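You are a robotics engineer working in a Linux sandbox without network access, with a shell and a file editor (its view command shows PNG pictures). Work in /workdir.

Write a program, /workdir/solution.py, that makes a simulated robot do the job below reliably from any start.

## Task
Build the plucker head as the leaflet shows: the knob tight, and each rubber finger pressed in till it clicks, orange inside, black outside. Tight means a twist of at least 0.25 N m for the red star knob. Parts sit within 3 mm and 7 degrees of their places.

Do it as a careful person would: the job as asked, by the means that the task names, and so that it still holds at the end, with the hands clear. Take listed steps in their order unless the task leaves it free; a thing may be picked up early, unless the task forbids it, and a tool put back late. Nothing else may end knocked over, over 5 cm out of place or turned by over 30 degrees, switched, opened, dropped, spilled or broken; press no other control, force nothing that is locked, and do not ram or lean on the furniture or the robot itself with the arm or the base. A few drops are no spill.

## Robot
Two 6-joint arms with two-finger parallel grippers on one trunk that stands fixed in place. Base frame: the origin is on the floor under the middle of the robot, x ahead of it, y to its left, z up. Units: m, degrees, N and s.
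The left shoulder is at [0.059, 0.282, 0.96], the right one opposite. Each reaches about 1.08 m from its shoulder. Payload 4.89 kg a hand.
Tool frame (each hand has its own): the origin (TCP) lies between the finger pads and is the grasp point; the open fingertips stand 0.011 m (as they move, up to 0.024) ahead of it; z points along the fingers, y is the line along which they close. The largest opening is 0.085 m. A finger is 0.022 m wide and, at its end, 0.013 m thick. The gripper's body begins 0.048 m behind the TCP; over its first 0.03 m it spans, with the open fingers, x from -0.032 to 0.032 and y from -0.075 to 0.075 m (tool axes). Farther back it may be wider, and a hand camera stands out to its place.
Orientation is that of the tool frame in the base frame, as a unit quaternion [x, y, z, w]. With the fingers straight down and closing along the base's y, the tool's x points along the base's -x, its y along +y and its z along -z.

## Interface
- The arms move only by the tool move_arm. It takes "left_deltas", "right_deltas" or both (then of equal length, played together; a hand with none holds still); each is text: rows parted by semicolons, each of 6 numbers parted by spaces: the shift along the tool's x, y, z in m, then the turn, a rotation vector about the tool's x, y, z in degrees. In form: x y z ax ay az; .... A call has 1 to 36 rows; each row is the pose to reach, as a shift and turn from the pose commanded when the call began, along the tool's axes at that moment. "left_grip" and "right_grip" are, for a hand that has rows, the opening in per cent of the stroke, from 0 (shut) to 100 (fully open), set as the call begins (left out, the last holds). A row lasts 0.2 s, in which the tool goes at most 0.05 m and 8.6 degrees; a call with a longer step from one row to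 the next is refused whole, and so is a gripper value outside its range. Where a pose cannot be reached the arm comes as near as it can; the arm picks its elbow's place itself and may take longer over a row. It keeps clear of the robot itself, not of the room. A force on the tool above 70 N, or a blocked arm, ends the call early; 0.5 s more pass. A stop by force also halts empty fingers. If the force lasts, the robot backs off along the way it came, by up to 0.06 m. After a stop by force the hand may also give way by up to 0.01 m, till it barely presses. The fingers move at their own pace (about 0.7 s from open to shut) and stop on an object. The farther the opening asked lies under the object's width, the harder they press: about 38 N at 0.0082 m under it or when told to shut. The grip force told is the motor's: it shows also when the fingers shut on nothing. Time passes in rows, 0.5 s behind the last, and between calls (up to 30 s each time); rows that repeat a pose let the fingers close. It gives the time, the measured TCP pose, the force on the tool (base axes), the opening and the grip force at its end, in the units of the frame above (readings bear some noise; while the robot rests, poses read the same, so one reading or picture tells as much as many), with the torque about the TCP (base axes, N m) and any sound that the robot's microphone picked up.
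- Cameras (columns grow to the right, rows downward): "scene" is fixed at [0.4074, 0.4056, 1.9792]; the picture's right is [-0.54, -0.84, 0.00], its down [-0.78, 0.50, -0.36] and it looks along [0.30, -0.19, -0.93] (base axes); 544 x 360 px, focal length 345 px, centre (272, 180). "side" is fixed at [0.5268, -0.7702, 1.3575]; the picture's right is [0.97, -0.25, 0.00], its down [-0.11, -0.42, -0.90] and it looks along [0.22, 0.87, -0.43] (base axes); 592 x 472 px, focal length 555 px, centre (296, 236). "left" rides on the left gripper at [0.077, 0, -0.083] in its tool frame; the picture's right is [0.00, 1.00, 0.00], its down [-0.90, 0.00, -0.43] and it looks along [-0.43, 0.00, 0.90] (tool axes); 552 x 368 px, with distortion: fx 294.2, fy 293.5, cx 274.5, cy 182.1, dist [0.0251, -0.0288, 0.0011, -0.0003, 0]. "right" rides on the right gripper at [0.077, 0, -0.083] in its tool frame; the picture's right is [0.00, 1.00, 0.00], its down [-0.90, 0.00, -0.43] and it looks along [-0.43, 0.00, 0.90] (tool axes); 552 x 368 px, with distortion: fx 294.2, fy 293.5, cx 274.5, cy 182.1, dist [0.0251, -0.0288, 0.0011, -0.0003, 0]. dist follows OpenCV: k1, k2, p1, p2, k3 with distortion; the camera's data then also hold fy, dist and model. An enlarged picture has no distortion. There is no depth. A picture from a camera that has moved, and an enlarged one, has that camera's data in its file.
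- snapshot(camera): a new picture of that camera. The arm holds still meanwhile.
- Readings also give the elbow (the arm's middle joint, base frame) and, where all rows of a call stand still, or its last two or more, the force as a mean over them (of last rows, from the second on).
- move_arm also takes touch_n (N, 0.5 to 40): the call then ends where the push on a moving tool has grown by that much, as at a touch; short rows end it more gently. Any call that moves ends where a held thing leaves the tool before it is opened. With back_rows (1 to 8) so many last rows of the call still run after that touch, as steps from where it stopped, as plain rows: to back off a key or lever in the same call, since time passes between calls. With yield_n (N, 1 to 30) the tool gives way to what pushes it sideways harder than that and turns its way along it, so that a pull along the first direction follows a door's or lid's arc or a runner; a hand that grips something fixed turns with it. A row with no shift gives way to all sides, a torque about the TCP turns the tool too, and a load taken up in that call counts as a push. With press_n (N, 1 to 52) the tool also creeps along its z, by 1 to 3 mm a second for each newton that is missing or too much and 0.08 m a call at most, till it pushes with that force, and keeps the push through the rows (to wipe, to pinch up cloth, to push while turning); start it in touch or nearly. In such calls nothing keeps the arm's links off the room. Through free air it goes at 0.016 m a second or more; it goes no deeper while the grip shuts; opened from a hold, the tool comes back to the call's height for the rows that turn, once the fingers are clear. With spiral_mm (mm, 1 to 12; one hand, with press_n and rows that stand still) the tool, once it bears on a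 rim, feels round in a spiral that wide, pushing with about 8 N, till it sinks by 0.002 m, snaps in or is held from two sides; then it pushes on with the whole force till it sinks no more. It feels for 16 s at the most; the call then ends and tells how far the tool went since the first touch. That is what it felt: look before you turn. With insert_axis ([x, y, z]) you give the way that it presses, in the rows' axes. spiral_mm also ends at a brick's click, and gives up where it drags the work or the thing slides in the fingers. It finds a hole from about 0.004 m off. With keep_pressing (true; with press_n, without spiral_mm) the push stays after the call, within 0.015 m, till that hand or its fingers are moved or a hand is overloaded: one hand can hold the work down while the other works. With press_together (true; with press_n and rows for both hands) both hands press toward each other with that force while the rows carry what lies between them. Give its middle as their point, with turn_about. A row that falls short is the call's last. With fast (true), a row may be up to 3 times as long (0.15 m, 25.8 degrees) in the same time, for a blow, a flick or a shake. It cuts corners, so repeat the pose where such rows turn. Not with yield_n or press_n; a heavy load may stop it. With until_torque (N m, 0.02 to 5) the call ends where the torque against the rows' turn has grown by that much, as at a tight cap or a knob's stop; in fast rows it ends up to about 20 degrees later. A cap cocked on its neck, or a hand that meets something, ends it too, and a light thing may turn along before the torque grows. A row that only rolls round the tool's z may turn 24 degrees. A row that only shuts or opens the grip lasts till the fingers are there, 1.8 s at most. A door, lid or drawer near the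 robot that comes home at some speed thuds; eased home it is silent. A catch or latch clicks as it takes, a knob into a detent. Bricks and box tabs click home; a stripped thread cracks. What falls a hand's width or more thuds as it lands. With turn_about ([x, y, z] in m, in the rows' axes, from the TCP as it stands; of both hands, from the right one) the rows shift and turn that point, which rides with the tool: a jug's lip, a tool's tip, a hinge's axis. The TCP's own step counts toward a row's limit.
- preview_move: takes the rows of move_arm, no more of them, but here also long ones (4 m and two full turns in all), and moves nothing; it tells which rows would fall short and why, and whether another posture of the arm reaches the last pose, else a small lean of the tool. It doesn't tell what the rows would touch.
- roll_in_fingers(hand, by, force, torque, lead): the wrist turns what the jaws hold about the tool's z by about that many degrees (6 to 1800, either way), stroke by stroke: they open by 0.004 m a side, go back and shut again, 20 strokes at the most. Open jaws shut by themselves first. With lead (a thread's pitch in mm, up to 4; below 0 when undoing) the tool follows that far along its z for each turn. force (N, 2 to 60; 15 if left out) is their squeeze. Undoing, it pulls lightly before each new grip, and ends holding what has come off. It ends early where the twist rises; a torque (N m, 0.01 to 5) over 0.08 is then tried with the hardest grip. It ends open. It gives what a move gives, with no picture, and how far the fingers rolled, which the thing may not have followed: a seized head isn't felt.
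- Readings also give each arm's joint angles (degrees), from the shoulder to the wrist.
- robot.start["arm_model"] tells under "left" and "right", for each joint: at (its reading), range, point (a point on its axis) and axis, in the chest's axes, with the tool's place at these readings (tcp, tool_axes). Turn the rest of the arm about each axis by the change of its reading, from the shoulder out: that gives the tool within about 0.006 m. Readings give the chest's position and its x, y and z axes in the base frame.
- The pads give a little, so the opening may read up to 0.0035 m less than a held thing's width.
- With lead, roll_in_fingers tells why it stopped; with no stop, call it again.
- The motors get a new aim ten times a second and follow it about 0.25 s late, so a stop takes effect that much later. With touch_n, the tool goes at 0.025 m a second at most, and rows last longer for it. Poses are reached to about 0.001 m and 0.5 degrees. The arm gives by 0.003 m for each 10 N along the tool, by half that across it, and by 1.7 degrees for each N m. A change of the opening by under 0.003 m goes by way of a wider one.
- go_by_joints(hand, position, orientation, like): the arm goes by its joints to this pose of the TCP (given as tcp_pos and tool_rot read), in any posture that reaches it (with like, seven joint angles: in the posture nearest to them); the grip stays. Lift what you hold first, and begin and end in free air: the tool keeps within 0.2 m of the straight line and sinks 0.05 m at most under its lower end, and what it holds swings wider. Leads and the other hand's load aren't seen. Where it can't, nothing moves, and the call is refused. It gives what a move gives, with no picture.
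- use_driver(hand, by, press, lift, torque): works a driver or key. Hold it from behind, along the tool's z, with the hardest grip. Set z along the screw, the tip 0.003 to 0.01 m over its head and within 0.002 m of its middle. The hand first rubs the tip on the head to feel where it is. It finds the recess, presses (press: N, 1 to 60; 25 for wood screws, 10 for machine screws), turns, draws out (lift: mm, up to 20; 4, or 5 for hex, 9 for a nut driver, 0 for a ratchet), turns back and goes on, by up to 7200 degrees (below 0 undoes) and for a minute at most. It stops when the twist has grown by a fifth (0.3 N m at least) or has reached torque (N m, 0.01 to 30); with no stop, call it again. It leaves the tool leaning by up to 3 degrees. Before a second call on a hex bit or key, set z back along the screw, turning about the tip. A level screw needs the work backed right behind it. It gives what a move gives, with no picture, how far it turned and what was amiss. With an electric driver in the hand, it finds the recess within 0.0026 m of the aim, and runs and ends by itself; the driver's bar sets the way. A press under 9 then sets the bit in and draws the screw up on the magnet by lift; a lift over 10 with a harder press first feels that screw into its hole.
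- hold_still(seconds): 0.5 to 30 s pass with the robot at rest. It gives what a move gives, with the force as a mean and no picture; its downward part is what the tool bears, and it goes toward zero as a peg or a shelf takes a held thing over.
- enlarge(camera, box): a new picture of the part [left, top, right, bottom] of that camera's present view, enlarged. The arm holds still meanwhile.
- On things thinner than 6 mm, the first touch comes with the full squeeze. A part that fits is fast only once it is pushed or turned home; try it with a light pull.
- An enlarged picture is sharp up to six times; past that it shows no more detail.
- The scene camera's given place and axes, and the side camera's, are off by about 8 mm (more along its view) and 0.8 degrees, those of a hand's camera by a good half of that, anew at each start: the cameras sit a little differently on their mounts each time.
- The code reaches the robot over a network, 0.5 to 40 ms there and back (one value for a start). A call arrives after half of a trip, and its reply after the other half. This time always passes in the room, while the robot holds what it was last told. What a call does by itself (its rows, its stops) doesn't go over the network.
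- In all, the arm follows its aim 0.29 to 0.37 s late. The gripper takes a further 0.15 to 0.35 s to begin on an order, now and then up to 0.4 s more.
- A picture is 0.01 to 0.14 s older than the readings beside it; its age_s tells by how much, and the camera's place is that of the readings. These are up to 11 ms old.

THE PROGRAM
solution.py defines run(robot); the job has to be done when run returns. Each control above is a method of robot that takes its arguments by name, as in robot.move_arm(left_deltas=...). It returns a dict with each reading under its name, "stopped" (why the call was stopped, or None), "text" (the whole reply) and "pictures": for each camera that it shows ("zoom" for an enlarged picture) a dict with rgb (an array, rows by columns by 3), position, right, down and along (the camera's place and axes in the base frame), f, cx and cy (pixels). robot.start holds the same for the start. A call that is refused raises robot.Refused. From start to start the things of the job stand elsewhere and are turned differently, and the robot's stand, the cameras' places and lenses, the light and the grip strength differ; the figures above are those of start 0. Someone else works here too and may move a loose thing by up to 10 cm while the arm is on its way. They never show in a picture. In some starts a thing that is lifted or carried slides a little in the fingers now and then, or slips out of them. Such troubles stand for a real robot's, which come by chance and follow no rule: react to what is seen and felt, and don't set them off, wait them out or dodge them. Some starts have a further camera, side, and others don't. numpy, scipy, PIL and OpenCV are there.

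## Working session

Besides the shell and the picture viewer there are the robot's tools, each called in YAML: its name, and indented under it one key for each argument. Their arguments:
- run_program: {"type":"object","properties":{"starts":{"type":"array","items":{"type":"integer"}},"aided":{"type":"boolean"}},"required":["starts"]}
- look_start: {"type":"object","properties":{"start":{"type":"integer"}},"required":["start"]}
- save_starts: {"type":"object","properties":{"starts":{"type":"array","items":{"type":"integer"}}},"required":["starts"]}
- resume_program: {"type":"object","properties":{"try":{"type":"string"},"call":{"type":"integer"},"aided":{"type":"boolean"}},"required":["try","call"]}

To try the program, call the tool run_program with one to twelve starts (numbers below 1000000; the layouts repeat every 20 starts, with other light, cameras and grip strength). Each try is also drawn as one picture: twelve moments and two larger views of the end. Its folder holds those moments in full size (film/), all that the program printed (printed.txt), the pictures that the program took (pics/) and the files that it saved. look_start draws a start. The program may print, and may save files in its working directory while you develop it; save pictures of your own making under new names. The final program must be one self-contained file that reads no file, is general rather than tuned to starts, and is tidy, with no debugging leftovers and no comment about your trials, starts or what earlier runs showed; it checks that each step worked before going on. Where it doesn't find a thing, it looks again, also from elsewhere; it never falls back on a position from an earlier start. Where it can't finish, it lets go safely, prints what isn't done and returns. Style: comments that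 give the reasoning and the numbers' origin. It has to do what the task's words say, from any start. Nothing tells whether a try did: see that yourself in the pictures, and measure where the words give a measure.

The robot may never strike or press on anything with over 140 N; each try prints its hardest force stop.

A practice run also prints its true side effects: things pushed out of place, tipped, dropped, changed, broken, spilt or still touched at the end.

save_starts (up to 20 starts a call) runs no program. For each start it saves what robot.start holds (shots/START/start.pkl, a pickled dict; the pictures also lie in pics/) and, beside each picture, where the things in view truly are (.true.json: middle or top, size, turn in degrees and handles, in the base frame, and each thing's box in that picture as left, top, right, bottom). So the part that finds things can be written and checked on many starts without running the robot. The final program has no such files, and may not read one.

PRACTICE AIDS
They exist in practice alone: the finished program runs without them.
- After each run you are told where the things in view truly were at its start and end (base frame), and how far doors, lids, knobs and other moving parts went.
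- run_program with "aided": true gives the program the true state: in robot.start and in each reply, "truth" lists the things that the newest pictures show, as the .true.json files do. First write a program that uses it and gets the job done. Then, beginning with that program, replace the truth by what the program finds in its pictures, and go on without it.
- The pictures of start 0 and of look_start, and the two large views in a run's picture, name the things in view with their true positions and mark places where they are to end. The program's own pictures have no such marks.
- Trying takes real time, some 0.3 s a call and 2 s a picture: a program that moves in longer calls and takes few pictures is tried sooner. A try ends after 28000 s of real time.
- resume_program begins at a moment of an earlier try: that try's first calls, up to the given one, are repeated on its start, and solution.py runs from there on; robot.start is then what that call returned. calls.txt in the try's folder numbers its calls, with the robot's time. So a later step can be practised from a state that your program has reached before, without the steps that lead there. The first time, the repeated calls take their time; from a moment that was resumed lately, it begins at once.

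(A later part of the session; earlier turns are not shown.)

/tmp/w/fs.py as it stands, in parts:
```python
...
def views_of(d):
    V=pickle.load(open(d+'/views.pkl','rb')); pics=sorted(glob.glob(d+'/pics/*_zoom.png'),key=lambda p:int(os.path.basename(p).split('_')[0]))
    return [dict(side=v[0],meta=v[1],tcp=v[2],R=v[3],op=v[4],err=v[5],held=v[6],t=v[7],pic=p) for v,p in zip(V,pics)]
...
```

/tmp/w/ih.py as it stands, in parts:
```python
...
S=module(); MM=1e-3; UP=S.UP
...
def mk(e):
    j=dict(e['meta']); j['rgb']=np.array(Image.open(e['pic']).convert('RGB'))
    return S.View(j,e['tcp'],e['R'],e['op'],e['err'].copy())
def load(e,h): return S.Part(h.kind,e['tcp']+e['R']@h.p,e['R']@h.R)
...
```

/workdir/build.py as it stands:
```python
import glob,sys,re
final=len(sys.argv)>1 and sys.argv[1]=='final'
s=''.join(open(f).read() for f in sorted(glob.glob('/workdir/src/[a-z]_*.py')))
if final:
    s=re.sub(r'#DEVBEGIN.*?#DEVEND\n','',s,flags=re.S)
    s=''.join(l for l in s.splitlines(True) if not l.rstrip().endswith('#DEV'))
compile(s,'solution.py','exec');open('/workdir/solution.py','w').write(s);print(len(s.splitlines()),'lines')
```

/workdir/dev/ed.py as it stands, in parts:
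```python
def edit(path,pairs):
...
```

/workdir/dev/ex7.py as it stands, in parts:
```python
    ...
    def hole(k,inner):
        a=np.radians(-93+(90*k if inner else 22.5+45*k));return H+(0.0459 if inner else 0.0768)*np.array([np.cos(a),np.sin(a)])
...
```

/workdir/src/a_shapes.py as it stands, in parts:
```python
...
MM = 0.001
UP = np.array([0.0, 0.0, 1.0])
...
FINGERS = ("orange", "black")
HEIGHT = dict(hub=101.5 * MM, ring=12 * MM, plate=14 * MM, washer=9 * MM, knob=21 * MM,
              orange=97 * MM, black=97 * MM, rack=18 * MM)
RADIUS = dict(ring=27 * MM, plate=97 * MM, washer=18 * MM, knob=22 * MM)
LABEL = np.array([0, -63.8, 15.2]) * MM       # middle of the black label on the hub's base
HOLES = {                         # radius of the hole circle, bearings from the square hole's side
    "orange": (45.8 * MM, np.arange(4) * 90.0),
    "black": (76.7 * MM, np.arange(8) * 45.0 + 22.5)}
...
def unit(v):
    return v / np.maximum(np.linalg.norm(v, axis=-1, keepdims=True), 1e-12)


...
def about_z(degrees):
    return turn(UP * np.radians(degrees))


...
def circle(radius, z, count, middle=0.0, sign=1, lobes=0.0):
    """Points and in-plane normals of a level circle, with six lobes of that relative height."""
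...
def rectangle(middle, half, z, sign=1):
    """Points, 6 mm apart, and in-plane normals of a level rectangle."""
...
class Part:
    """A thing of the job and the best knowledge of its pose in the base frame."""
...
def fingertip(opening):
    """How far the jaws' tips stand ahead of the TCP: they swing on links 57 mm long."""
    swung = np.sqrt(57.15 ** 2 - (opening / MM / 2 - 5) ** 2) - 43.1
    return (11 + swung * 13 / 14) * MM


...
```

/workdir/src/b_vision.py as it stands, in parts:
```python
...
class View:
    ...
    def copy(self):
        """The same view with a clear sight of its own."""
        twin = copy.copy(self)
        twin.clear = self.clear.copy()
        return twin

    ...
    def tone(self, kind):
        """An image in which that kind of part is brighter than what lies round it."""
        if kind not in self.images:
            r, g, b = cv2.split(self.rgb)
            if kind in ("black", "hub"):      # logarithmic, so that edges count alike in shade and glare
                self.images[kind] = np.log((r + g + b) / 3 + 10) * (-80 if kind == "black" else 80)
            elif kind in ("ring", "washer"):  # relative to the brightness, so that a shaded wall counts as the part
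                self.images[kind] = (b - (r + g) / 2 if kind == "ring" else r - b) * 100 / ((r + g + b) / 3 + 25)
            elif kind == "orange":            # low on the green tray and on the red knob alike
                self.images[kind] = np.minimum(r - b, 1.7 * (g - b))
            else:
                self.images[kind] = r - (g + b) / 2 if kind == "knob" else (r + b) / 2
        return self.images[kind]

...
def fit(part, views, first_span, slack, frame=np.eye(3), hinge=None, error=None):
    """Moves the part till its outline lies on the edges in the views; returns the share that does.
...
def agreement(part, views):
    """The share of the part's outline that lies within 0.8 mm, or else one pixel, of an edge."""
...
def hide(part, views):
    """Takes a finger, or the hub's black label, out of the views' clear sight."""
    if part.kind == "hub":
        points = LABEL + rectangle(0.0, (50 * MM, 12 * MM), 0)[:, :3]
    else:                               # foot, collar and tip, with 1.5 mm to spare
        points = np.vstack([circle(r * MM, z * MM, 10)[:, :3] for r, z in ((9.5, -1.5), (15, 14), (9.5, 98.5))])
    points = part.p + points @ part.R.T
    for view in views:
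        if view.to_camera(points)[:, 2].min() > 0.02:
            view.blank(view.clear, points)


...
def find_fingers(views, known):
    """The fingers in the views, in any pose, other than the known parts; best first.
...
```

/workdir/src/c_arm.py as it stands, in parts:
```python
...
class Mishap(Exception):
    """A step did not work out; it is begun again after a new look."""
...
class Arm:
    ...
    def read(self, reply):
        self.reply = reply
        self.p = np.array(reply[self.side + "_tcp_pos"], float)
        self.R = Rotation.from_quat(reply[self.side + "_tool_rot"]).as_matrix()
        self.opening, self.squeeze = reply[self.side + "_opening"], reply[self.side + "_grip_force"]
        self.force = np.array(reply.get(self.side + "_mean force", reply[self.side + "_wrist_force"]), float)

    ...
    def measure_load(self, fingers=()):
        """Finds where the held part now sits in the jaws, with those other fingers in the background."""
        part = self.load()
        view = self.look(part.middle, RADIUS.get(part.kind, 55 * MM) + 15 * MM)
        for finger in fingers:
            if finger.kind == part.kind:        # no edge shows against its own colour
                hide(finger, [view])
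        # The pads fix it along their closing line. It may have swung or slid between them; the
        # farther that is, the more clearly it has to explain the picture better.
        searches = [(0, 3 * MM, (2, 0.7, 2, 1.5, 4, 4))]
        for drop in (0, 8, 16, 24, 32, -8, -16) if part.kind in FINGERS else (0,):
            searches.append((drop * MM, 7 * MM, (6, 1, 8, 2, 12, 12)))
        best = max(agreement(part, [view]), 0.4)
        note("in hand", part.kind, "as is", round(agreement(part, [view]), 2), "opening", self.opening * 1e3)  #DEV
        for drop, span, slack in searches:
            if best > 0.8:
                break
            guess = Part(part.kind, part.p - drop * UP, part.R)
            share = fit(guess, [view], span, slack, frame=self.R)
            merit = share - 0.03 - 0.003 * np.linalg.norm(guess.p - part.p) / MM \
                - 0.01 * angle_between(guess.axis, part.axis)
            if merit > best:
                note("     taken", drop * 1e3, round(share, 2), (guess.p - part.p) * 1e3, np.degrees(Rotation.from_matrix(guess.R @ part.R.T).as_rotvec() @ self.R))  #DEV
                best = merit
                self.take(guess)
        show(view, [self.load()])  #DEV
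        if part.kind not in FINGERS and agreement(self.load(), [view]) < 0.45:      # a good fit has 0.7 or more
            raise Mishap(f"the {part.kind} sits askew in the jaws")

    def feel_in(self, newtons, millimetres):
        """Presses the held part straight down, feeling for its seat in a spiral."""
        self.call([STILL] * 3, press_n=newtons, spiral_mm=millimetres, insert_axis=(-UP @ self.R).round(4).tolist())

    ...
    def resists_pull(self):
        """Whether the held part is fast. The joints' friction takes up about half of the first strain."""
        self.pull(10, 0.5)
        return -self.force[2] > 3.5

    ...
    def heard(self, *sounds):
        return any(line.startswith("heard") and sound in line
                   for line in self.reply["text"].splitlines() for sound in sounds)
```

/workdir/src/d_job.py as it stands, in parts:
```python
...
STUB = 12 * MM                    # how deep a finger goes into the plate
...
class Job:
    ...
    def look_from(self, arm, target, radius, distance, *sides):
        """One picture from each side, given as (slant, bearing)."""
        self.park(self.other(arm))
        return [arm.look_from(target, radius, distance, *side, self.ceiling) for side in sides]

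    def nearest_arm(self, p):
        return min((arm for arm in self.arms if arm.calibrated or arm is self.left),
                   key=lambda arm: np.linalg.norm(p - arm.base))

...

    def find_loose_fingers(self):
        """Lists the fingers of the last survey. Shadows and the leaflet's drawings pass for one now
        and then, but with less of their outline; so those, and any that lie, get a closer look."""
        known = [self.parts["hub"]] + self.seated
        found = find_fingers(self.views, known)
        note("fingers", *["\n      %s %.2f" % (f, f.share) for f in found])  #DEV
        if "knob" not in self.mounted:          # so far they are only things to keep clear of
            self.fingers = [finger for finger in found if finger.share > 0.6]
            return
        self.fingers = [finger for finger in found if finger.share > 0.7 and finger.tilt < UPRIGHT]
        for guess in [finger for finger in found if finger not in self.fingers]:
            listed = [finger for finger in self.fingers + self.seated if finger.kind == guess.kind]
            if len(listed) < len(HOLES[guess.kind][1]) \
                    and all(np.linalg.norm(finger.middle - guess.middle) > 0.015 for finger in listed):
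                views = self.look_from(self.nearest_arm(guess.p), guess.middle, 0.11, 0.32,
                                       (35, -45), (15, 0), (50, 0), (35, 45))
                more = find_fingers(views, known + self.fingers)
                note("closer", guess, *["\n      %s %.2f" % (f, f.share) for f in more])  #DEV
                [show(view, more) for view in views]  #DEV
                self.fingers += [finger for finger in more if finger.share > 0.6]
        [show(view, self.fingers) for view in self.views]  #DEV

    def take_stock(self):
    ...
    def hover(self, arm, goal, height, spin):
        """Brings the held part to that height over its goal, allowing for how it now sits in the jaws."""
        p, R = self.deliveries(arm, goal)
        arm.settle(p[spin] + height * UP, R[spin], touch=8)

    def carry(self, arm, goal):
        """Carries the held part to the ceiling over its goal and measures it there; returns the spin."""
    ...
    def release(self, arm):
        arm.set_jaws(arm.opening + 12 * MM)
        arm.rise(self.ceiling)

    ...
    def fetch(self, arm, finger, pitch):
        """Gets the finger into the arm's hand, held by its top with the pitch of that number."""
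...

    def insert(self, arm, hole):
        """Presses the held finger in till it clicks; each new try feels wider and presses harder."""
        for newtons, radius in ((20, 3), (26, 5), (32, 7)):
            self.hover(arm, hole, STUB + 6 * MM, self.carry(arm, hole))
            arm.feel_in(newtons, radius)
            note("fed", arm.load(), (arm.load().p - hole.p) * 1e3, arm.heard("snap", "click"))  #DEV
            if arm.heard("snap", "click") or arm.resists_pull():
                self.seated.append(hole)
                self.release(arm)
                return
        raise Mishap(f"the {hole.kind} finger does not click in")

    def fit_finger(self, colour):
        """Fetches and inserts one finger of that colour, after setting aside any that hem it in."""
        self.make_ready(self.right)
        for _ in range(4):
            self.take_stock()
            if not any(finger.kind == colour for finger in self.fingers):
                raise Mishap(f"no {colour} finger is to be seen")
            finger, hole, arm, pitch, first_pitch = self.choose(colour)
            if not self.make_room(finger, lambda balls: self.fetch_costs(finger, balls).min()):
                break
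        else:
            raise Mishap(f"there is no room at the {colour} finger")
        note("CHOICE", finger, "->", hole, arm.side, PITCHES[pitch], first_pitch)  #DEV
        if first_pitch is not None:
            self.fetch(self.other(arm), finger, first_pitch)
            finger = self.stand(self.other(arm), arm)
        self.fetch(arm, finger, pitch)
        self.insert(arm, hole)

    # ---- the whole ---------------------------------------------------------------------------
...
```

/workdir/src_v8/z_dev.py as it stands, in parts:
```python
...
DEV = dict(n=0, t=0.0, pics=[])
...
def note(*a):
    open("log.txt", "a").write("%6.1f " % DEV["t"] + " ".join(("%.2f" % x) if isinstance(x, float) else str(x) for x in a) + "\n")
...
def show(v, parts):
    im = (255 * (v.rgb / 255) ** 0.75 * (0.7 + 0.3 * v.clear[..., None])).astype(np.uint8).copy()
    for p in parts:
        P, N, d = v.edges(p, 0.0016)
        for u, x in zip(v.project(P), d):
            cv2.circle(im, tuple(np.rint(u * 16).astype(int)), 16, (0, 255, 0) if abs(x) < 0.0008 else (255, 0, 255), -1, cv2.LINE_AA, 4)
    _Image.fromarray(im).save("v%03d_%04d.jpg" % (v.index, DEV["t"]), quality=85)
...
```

```bash
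cd /workdir && cat > /tmp/e2.py <<'EOF'
import sys
sys.path.insert(0,'dev'); from ed import edit
edit('src/b_vision.py',[
('''            if kind in ("black", "hub"):      # logarithmic, so that edges count alike in shade and glare
                self.images[kind] = np.log((r + g + b) / 3 + 10) * (-80 if kind == "black" else 80)
            elif kind in ("ring", "washer"):  # relative to the brightness, so that a shaded wall counts as the part
                self.images[kind] = (b - (r + g) / 2 if kind == "ring" else r - b) * 100 / ((r + g + b) / 3 + 25)
            elif kind == "orange":            # low on the green tray and on the red knob alike
                self.images[kind] = np.minimum(r - b, 1.7 * (g - b))
''','''            grey = (r + g + b) / 3
            if kind in ("black", "hub"):      # logarithmic, so that edges count alike in shade and glare
                self.images[kind] = np.log(grey + 10) * (-80 if kind == "black" else 80)
            elif kind in ("ring", "washer"):  # relative to the brightness, so that a shaded wall counts as the part
                self.images[kind] = (b - (r + g) / 2 if kind == "ring" else r - b) * 100 / (grey + 25)
            elif kind == "orange":            # likewise; and low on the green tray and on the red knob alike
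                self.images[kind] = np.minimum(r - b, 1.7 * (g - b)) * 150 / (grey + 25)
'''),
('''    """Takes a finger, or the hub's black label, out of the views' clear sight."""
    if part.kind == "hub":
        points = LABEL + rectangle(0.0, (50 * MM, 12 * MM), 0)[:, :3]
''','''    """Takes a finger, the plate, or the hub's black label out of the views' clear sight."""
    if part.kind == "hub":
        points = LABEL + rectangle(0.0, (50 * MM, 12 * MM), 0)[:, :3]
    elif part.kind == "plate":
        points = np.vstack([circle(RADIUS["plate"] + 1.5 * MM, z, 36)[:, :3] for z in (0, HEIGHT["plate"])])
'''),
])
edit('src/c_arm.py',[
(('''        # The pads fix it along their closing line.''','''        best = max(agreement(part, [view]), 0.4)'''),
'''        # The pads fix it along their closing line. It may have swung about the place where they bear,
        # or slid down between them; the farther that is, the more clearly it has to explain the picture
        # better. One picture hardly tells depth, so a slender finger is allowed little else.
        hinge = self.p + self.R[:, 2] * (fingertip(self.opening) - 8 * MM)
        closing, level = self.R[:, 1], unit(np.cross(self.R[:, 1], UP))
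        frame = np.array([level, closing, np.cross(level, closing)]).T
        aside, drops = (1.5, (0, 8, 16, 24, 32, -8, -16)) if part.kind in FINGERS else (6, (0,))
        searches = [(0, 3 * MM, (1, 0.7, 2, 1.5, 3, 3))] + [(d * MM, 7 * MM, (aside, 1, 8, 2, 12, 12)) for d in drops]
'''),
('share = fit(guess, [view], span, slack, frame=self.R)','share = fit(guess, [view], span, slack, frame, hinge)'),
])
EOF
cat dev/ed.py; python3 /tmp/e2.py; grep -n -A32 "def measure_load" src/c_arm.py
```

```text
def edit(path,pairs):
    s=open(path).read()
    for a,b in pairs:
        if isinstance(a,tuple):
            i=s.index(a[0]);j=s.index(a[1],i);s=s[:i]+b+s[j:]
        else:
            assert s.count(a)==1,(s.count(a),a);s=s.replace(a,b)
    open(path,'w').write(s)
293:    def measure_load(self, fingers=()):
294-        """Finds where the held part now sits in the jaws, with those other fingers in the background."""
295-        part = self.load()
296-        view = self.look(part.middle, RADIUS.get(part.kind, 55 * MM) + 15 * MM)
297-        for finger in fingers:
298-            if finger.kind == part.kind:        # no edge shows against its own colour
299-                hide(finger, [view])
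300-        # The pads fix it along their closing line. It may have swung about the place where they bear,
301-        # or slid down between them; the farther that is, the more clearly it has to explain the picture
302-        # better. One picture hardly tells depth, so a slender finger is allowed little else.
303-        hinge = self.p + self.R[:, 2] * (fingertip(self.opening) - 8 * MM)
304-        closing, level = self.R[:, 1], unit(np.cross(self.R[:, 1], UP))
305-        frame = np.array([level, closing, np.cross(level, closing)]).T
306-        aside, drops = (1.5, (0, 8, 16, 24, 32, -8, -16)) if part.kind in FINGERS else (6, (0,))
307-        searches = [(0, 3 * MM, (1, 0.7, 2, 1.5, 3, 3))] + [(d * MM, 7 * MM, (aside, 1, 8, 2, 12, 12)) for d in drops]
308-        best = max(agreement(part, [view]), 0.4)
309-        note("in hand", part.kind, "as is", round(agreement(part, [view]), 2), "opening", self.opening * 1e3)  #DEV
310-        for drop, span, slack in searches:
311-            if best > 0.8:
312-                break
313-            guess = Part(part.kind, part.p - drop * UP, part.R)
314-            share = fit(guess, [view], span, slack, frame, hinge)
315-            merit = share - 0.03 - 0.003 * np.linalg.norm(guess.p - part.p) / MM \
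316-                - 0.01 * angle_between(guess.axis, part.axis)
317-            if merit > best:
318-                note("     taken", drop * 1e3, round(share, 2), (guess.p - part.p) * 1e3, np.degrees(Rotation.from_matrix(guess.R @ part.R.T).as_rotvec() @ self.R))  #DEV
319-                best = merit
320-                self.take(guess)
321-        show(view, [self.load()])  #DEV
322-        if part.kind not in FINGERS and agreement(self.load(), [view]) < 0.45:      # a good fit has 0.7 or more
323-            raise Mishap(f"the {part.kind} sits askew in the jaws")
324-
325-    def feel_in(self, newtons, millimetres):
```

```bash
cd /workdir && python3 build.py && cd /tmp/w && cat > up.py <<'EOF'
from fs import *
d='/workdir/runs/051_start321'; E=views_of(d)
errs={s:[e for e in E if e['side']==s][-1]['err'] for s in('left','right')}
hub=S.Part('hub',[0.730,0.073,0.84],S.about_z(-3-90+0)); log=open(d+'/log.txt').read()
h=re.findall(r'inspect hub \[(.*?)\] tilt \S+ yaw (\S+)',log)[0]; hub=S.Part('hub',np.array(h[0].split(),float)*MM,S.about_z(float(h[1])))
plate=S.Part('plate',[0.730,0.0725,0.8886],S.about_z(-3))
wide=[e for e in E if abs(e['meta']['f']-E[0]['meta']['f'])<15 and not e['held']]
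ts=sorted({e['t'] for e in wide if e['t']>585}); 
groups=[];
for e in wide:
    if e['t']<585: continue
    if not groups or len(groups[-1])==12: groups.append([])
    groups[-1].append(e)
for g in groups[:4]:
    vs=[mk(dict(e,err=errs[e['side']])) for e in g]
    open('log.txt','w')
    F=S.find_fingers(vs,[hub]); print(g[0]['t'],[(f.kind[0],(f.middle*1e3).round().tolist(),round(f.tilt),round(f.share,2)) for f in F if f.kind=='orange' or f.tilt>5])
    print(''.join(l for l in open('log.txt') if 'guess orange' in l and 'orange [7' in l and ('-1' in l or '-2' in l))[:900])
    t=time.time();F2=S.find_fingers(vs,[hub,plate]+[f for f in F if f.share>0.6]); print('  hidden',round(time.time()-t,1),[(f.kind[0],(f.middle*1e3).round().tolist(),round(f.tilt),round(f.share,2)) for f in F2])
EOF
python3 up.py
```

```text
1746 lines
586.6 [('o', [723.0, -385.0, 889.0], 0, np.float64(0.92)), ('o', [772.0, -75.0, 889.0], 0, np.float64(0.92)), ('o', [763.0, -251.0, 896.0], 1, np.float64(0.88))]

  hidden 12.8 [('o', [713.0, -21.0, 852.0], 94, np.float64(0.86))]
736.5 [('o', [684.0, 74.0, 941.0], 0, np.float64(0.83)), ('o', [732.0, 118.0, 940.0], 1, np.float64(0.8)), ('o', [727.0, 27.0, 940.0], 1, np.float64(0.77))]
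   0.0    guess orange [712.95 -21.16 851.62] 94 [0.31 0.27 0.67 0.24 0.2  0.42] 0.67 0.5019614

  hidden 9.9 [('o', [713.0, -21.0, 851.0], 94, np.float64(0.91))]
788.0 [('o', [684.0, 75.0, 940.0], 0, np.float64(0.86)), ('o', [728.0, 27.0, 940.0], 1, np.float64(0.85)), ('o', [732.0, 118.0, 941.0], 1, np.float64(0.8)), ('b', [612.0, 420.0, 879.0], 116, np.float64(0.46)), ('b', [910.0, 661.0, 877.0], 129, np.float64(0.46))]

  hidden 10.6 [('o', [713.0, -21.0, 852.0], 94, np.float64(0.86)), ('b', [612.0, 420.0, 879.0], 116, np.float64(0.46)), ('b', [910.0, 661.0, 877.0], 129, np.float64(0.46))]
844.5 [('o', [727.0, 26.0, 941.0], 1, np.float64(0.84)), ('o', [684.0, 75.0, 940.0], 1, np.float64(0.79)), ('o', [733.0, 118.0, 940.0], 1, np.float64(0.77))]
   0.0    guess orange [713.41 -20.88 851.52] 94 [0.61 0.39 0.61 0.26 0.27 0.39] 0.61 0.5014161

  hidden 10.8 [('o', [713.0, -21.0, 852.0], 94, np.float64(0.86))]
```

```bash
cd /workdir && cat > /tmp/e3.py <<'EOF'
import sys
sys.path.insert(0,'dev'); from ed import edit
edit('src/d_job.py',[
('''    def find_loose_fingers(self):
''','''    def is_short_of(self, colour):
        return sum(finger.kind == colour for finger in self.fingers + self.seated) < len(HOLES[colour][1])

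    def find_loose_fingers(self):
'''),
(('''        for guess in [finger for finger in found if finger not in self.fingers]:''','''                views = self.look_from(self.nearest_arm(guess.p)'''),
'''        for guess in [finger for finger in found if finger not in self.fingers]:
            if self.is_short_of(guess.kind) and all(np.linalg.norm(finger.middle - guess.middle) > 0.015
                                                    for finger in self.fingers + self.seated):
'''),
('''        [show(view, self.fingers) for view in self.views]  #DEV
''','''        if any(map(self.is_short_of, FINGERS)):         # one may have rolled under the plate's rim
            more = find_fingers(self.views, known + self.fingers + [self.parts["plate"]])
            note("under", *["\\n      %s %.2f" % (f, f.share) for f in more])  #DEV
            self.fingers += [finger for finger in more if finger.share > 0.7]
        [show(view, self.fingers) for view in self.views]  #DEV
'''),
(('''    def insert(self, arm, hole):''','''    def fit_finger(self, colour):'''),
'''    def insert(self, arm, hole, pitch):
        """Presses the held finger in till it clicks; each new try feels wider and presses harder."""
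        for newtons, radius in ((20, 3), (26, 5), (32, 7)):
            self.hover(arm, hole, STUB + 6 * MM, self.carry(arm, hole))
            arm.feel_in(newtons, radius)
            note("fed", arm.load(), (arm.load().p - hole.p) * 1e3, arm.heard("snap", "click"))  #DEV
            sunk = "it sank" in str(arm.reply["stopped"]) and arm.load().p[2] < hole.p[2] + STUB / 3
            if arm.heard("snap", "click") or arm.resists_pull():
                self.seated.append(hole)
                self.release(arm)
                return
            if sunk:                    # it is held askew and bears on its collar; let go, it stands up in the hole
                self.release(arm)
                self.fetch(arm, hole.copy(), pitch)
        raise Mishap(f"the {hole.kind} finger does not click in")

'''),
('self.insert(arm, hole)\n','self.insert(arm, hole, pitch)\n'),
])
EOF
python3 /tmp/e3.py && python3 build.py && grep -n "" runs/051_start321/calls.txt | sed -n 205,222p
```

```text
1756 lines
205:205 532.9 s move_arm
206:206 532.9 s enlarge
207:207 535.2 s move_arm
208:208 538.1 s move_arm
209:209 548.1 s move_arm
210:210 549.2 s move_arm
211:211 550.2 s hold_still
212:212 551.6 s move_arm
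213:213 552.7 s move_arm
214:214 552.7 s enlarge
215:215 554.7 s move_arm
216:216 557.5 s move_arm
217:217 561.4 s move_arm
218:218 562.5 s move_arm
219:219 563.5 s hold_still
220:220 564.4 s move_arm
221:221 570.1 s move_arm
222:222 572.0 s move_arm
```

```bash
cd /workdir && ls && wc -l src/*.py && ls runs | tail -5 && cat build.py
```

```text
build.py
dev
exp
final_v8.py
lf.sh
lg.sh
mont.py
pics
runs
shots
solution.py
src
src_v1
src_v2
src_v3
src_v4
src_v5
src_v6
src_v7
src_v8
start0
  200 src/a_shapes.py
  310 src/b_vision.py
  359 src/c_arm.py
  862 src/d_job.py
   25 src/z_dev.py
 1756 total
049_start328
049_start329
049_start330
049_start331
051_start321
import glob,sys,re
final=len(sys.argv)>1 and sys.argv[1]=='final'
s=''.join(open(f).read() for f in sorted(glob.glob('/workdir/src/[a-z]_*.py')))
if final:
    s=re.sub(r'#DEVBEGIN.*?#DEVEND\n','',s,flags=re.S)
    s=''.join(l for l in s.splitlines(True) if not l.rstrip().endswith('#DEV'))
compile(s,'solution.py','exec');open('/workdir/solution.py','w').write(s);print(len(s.splitlines()),'lines')
```

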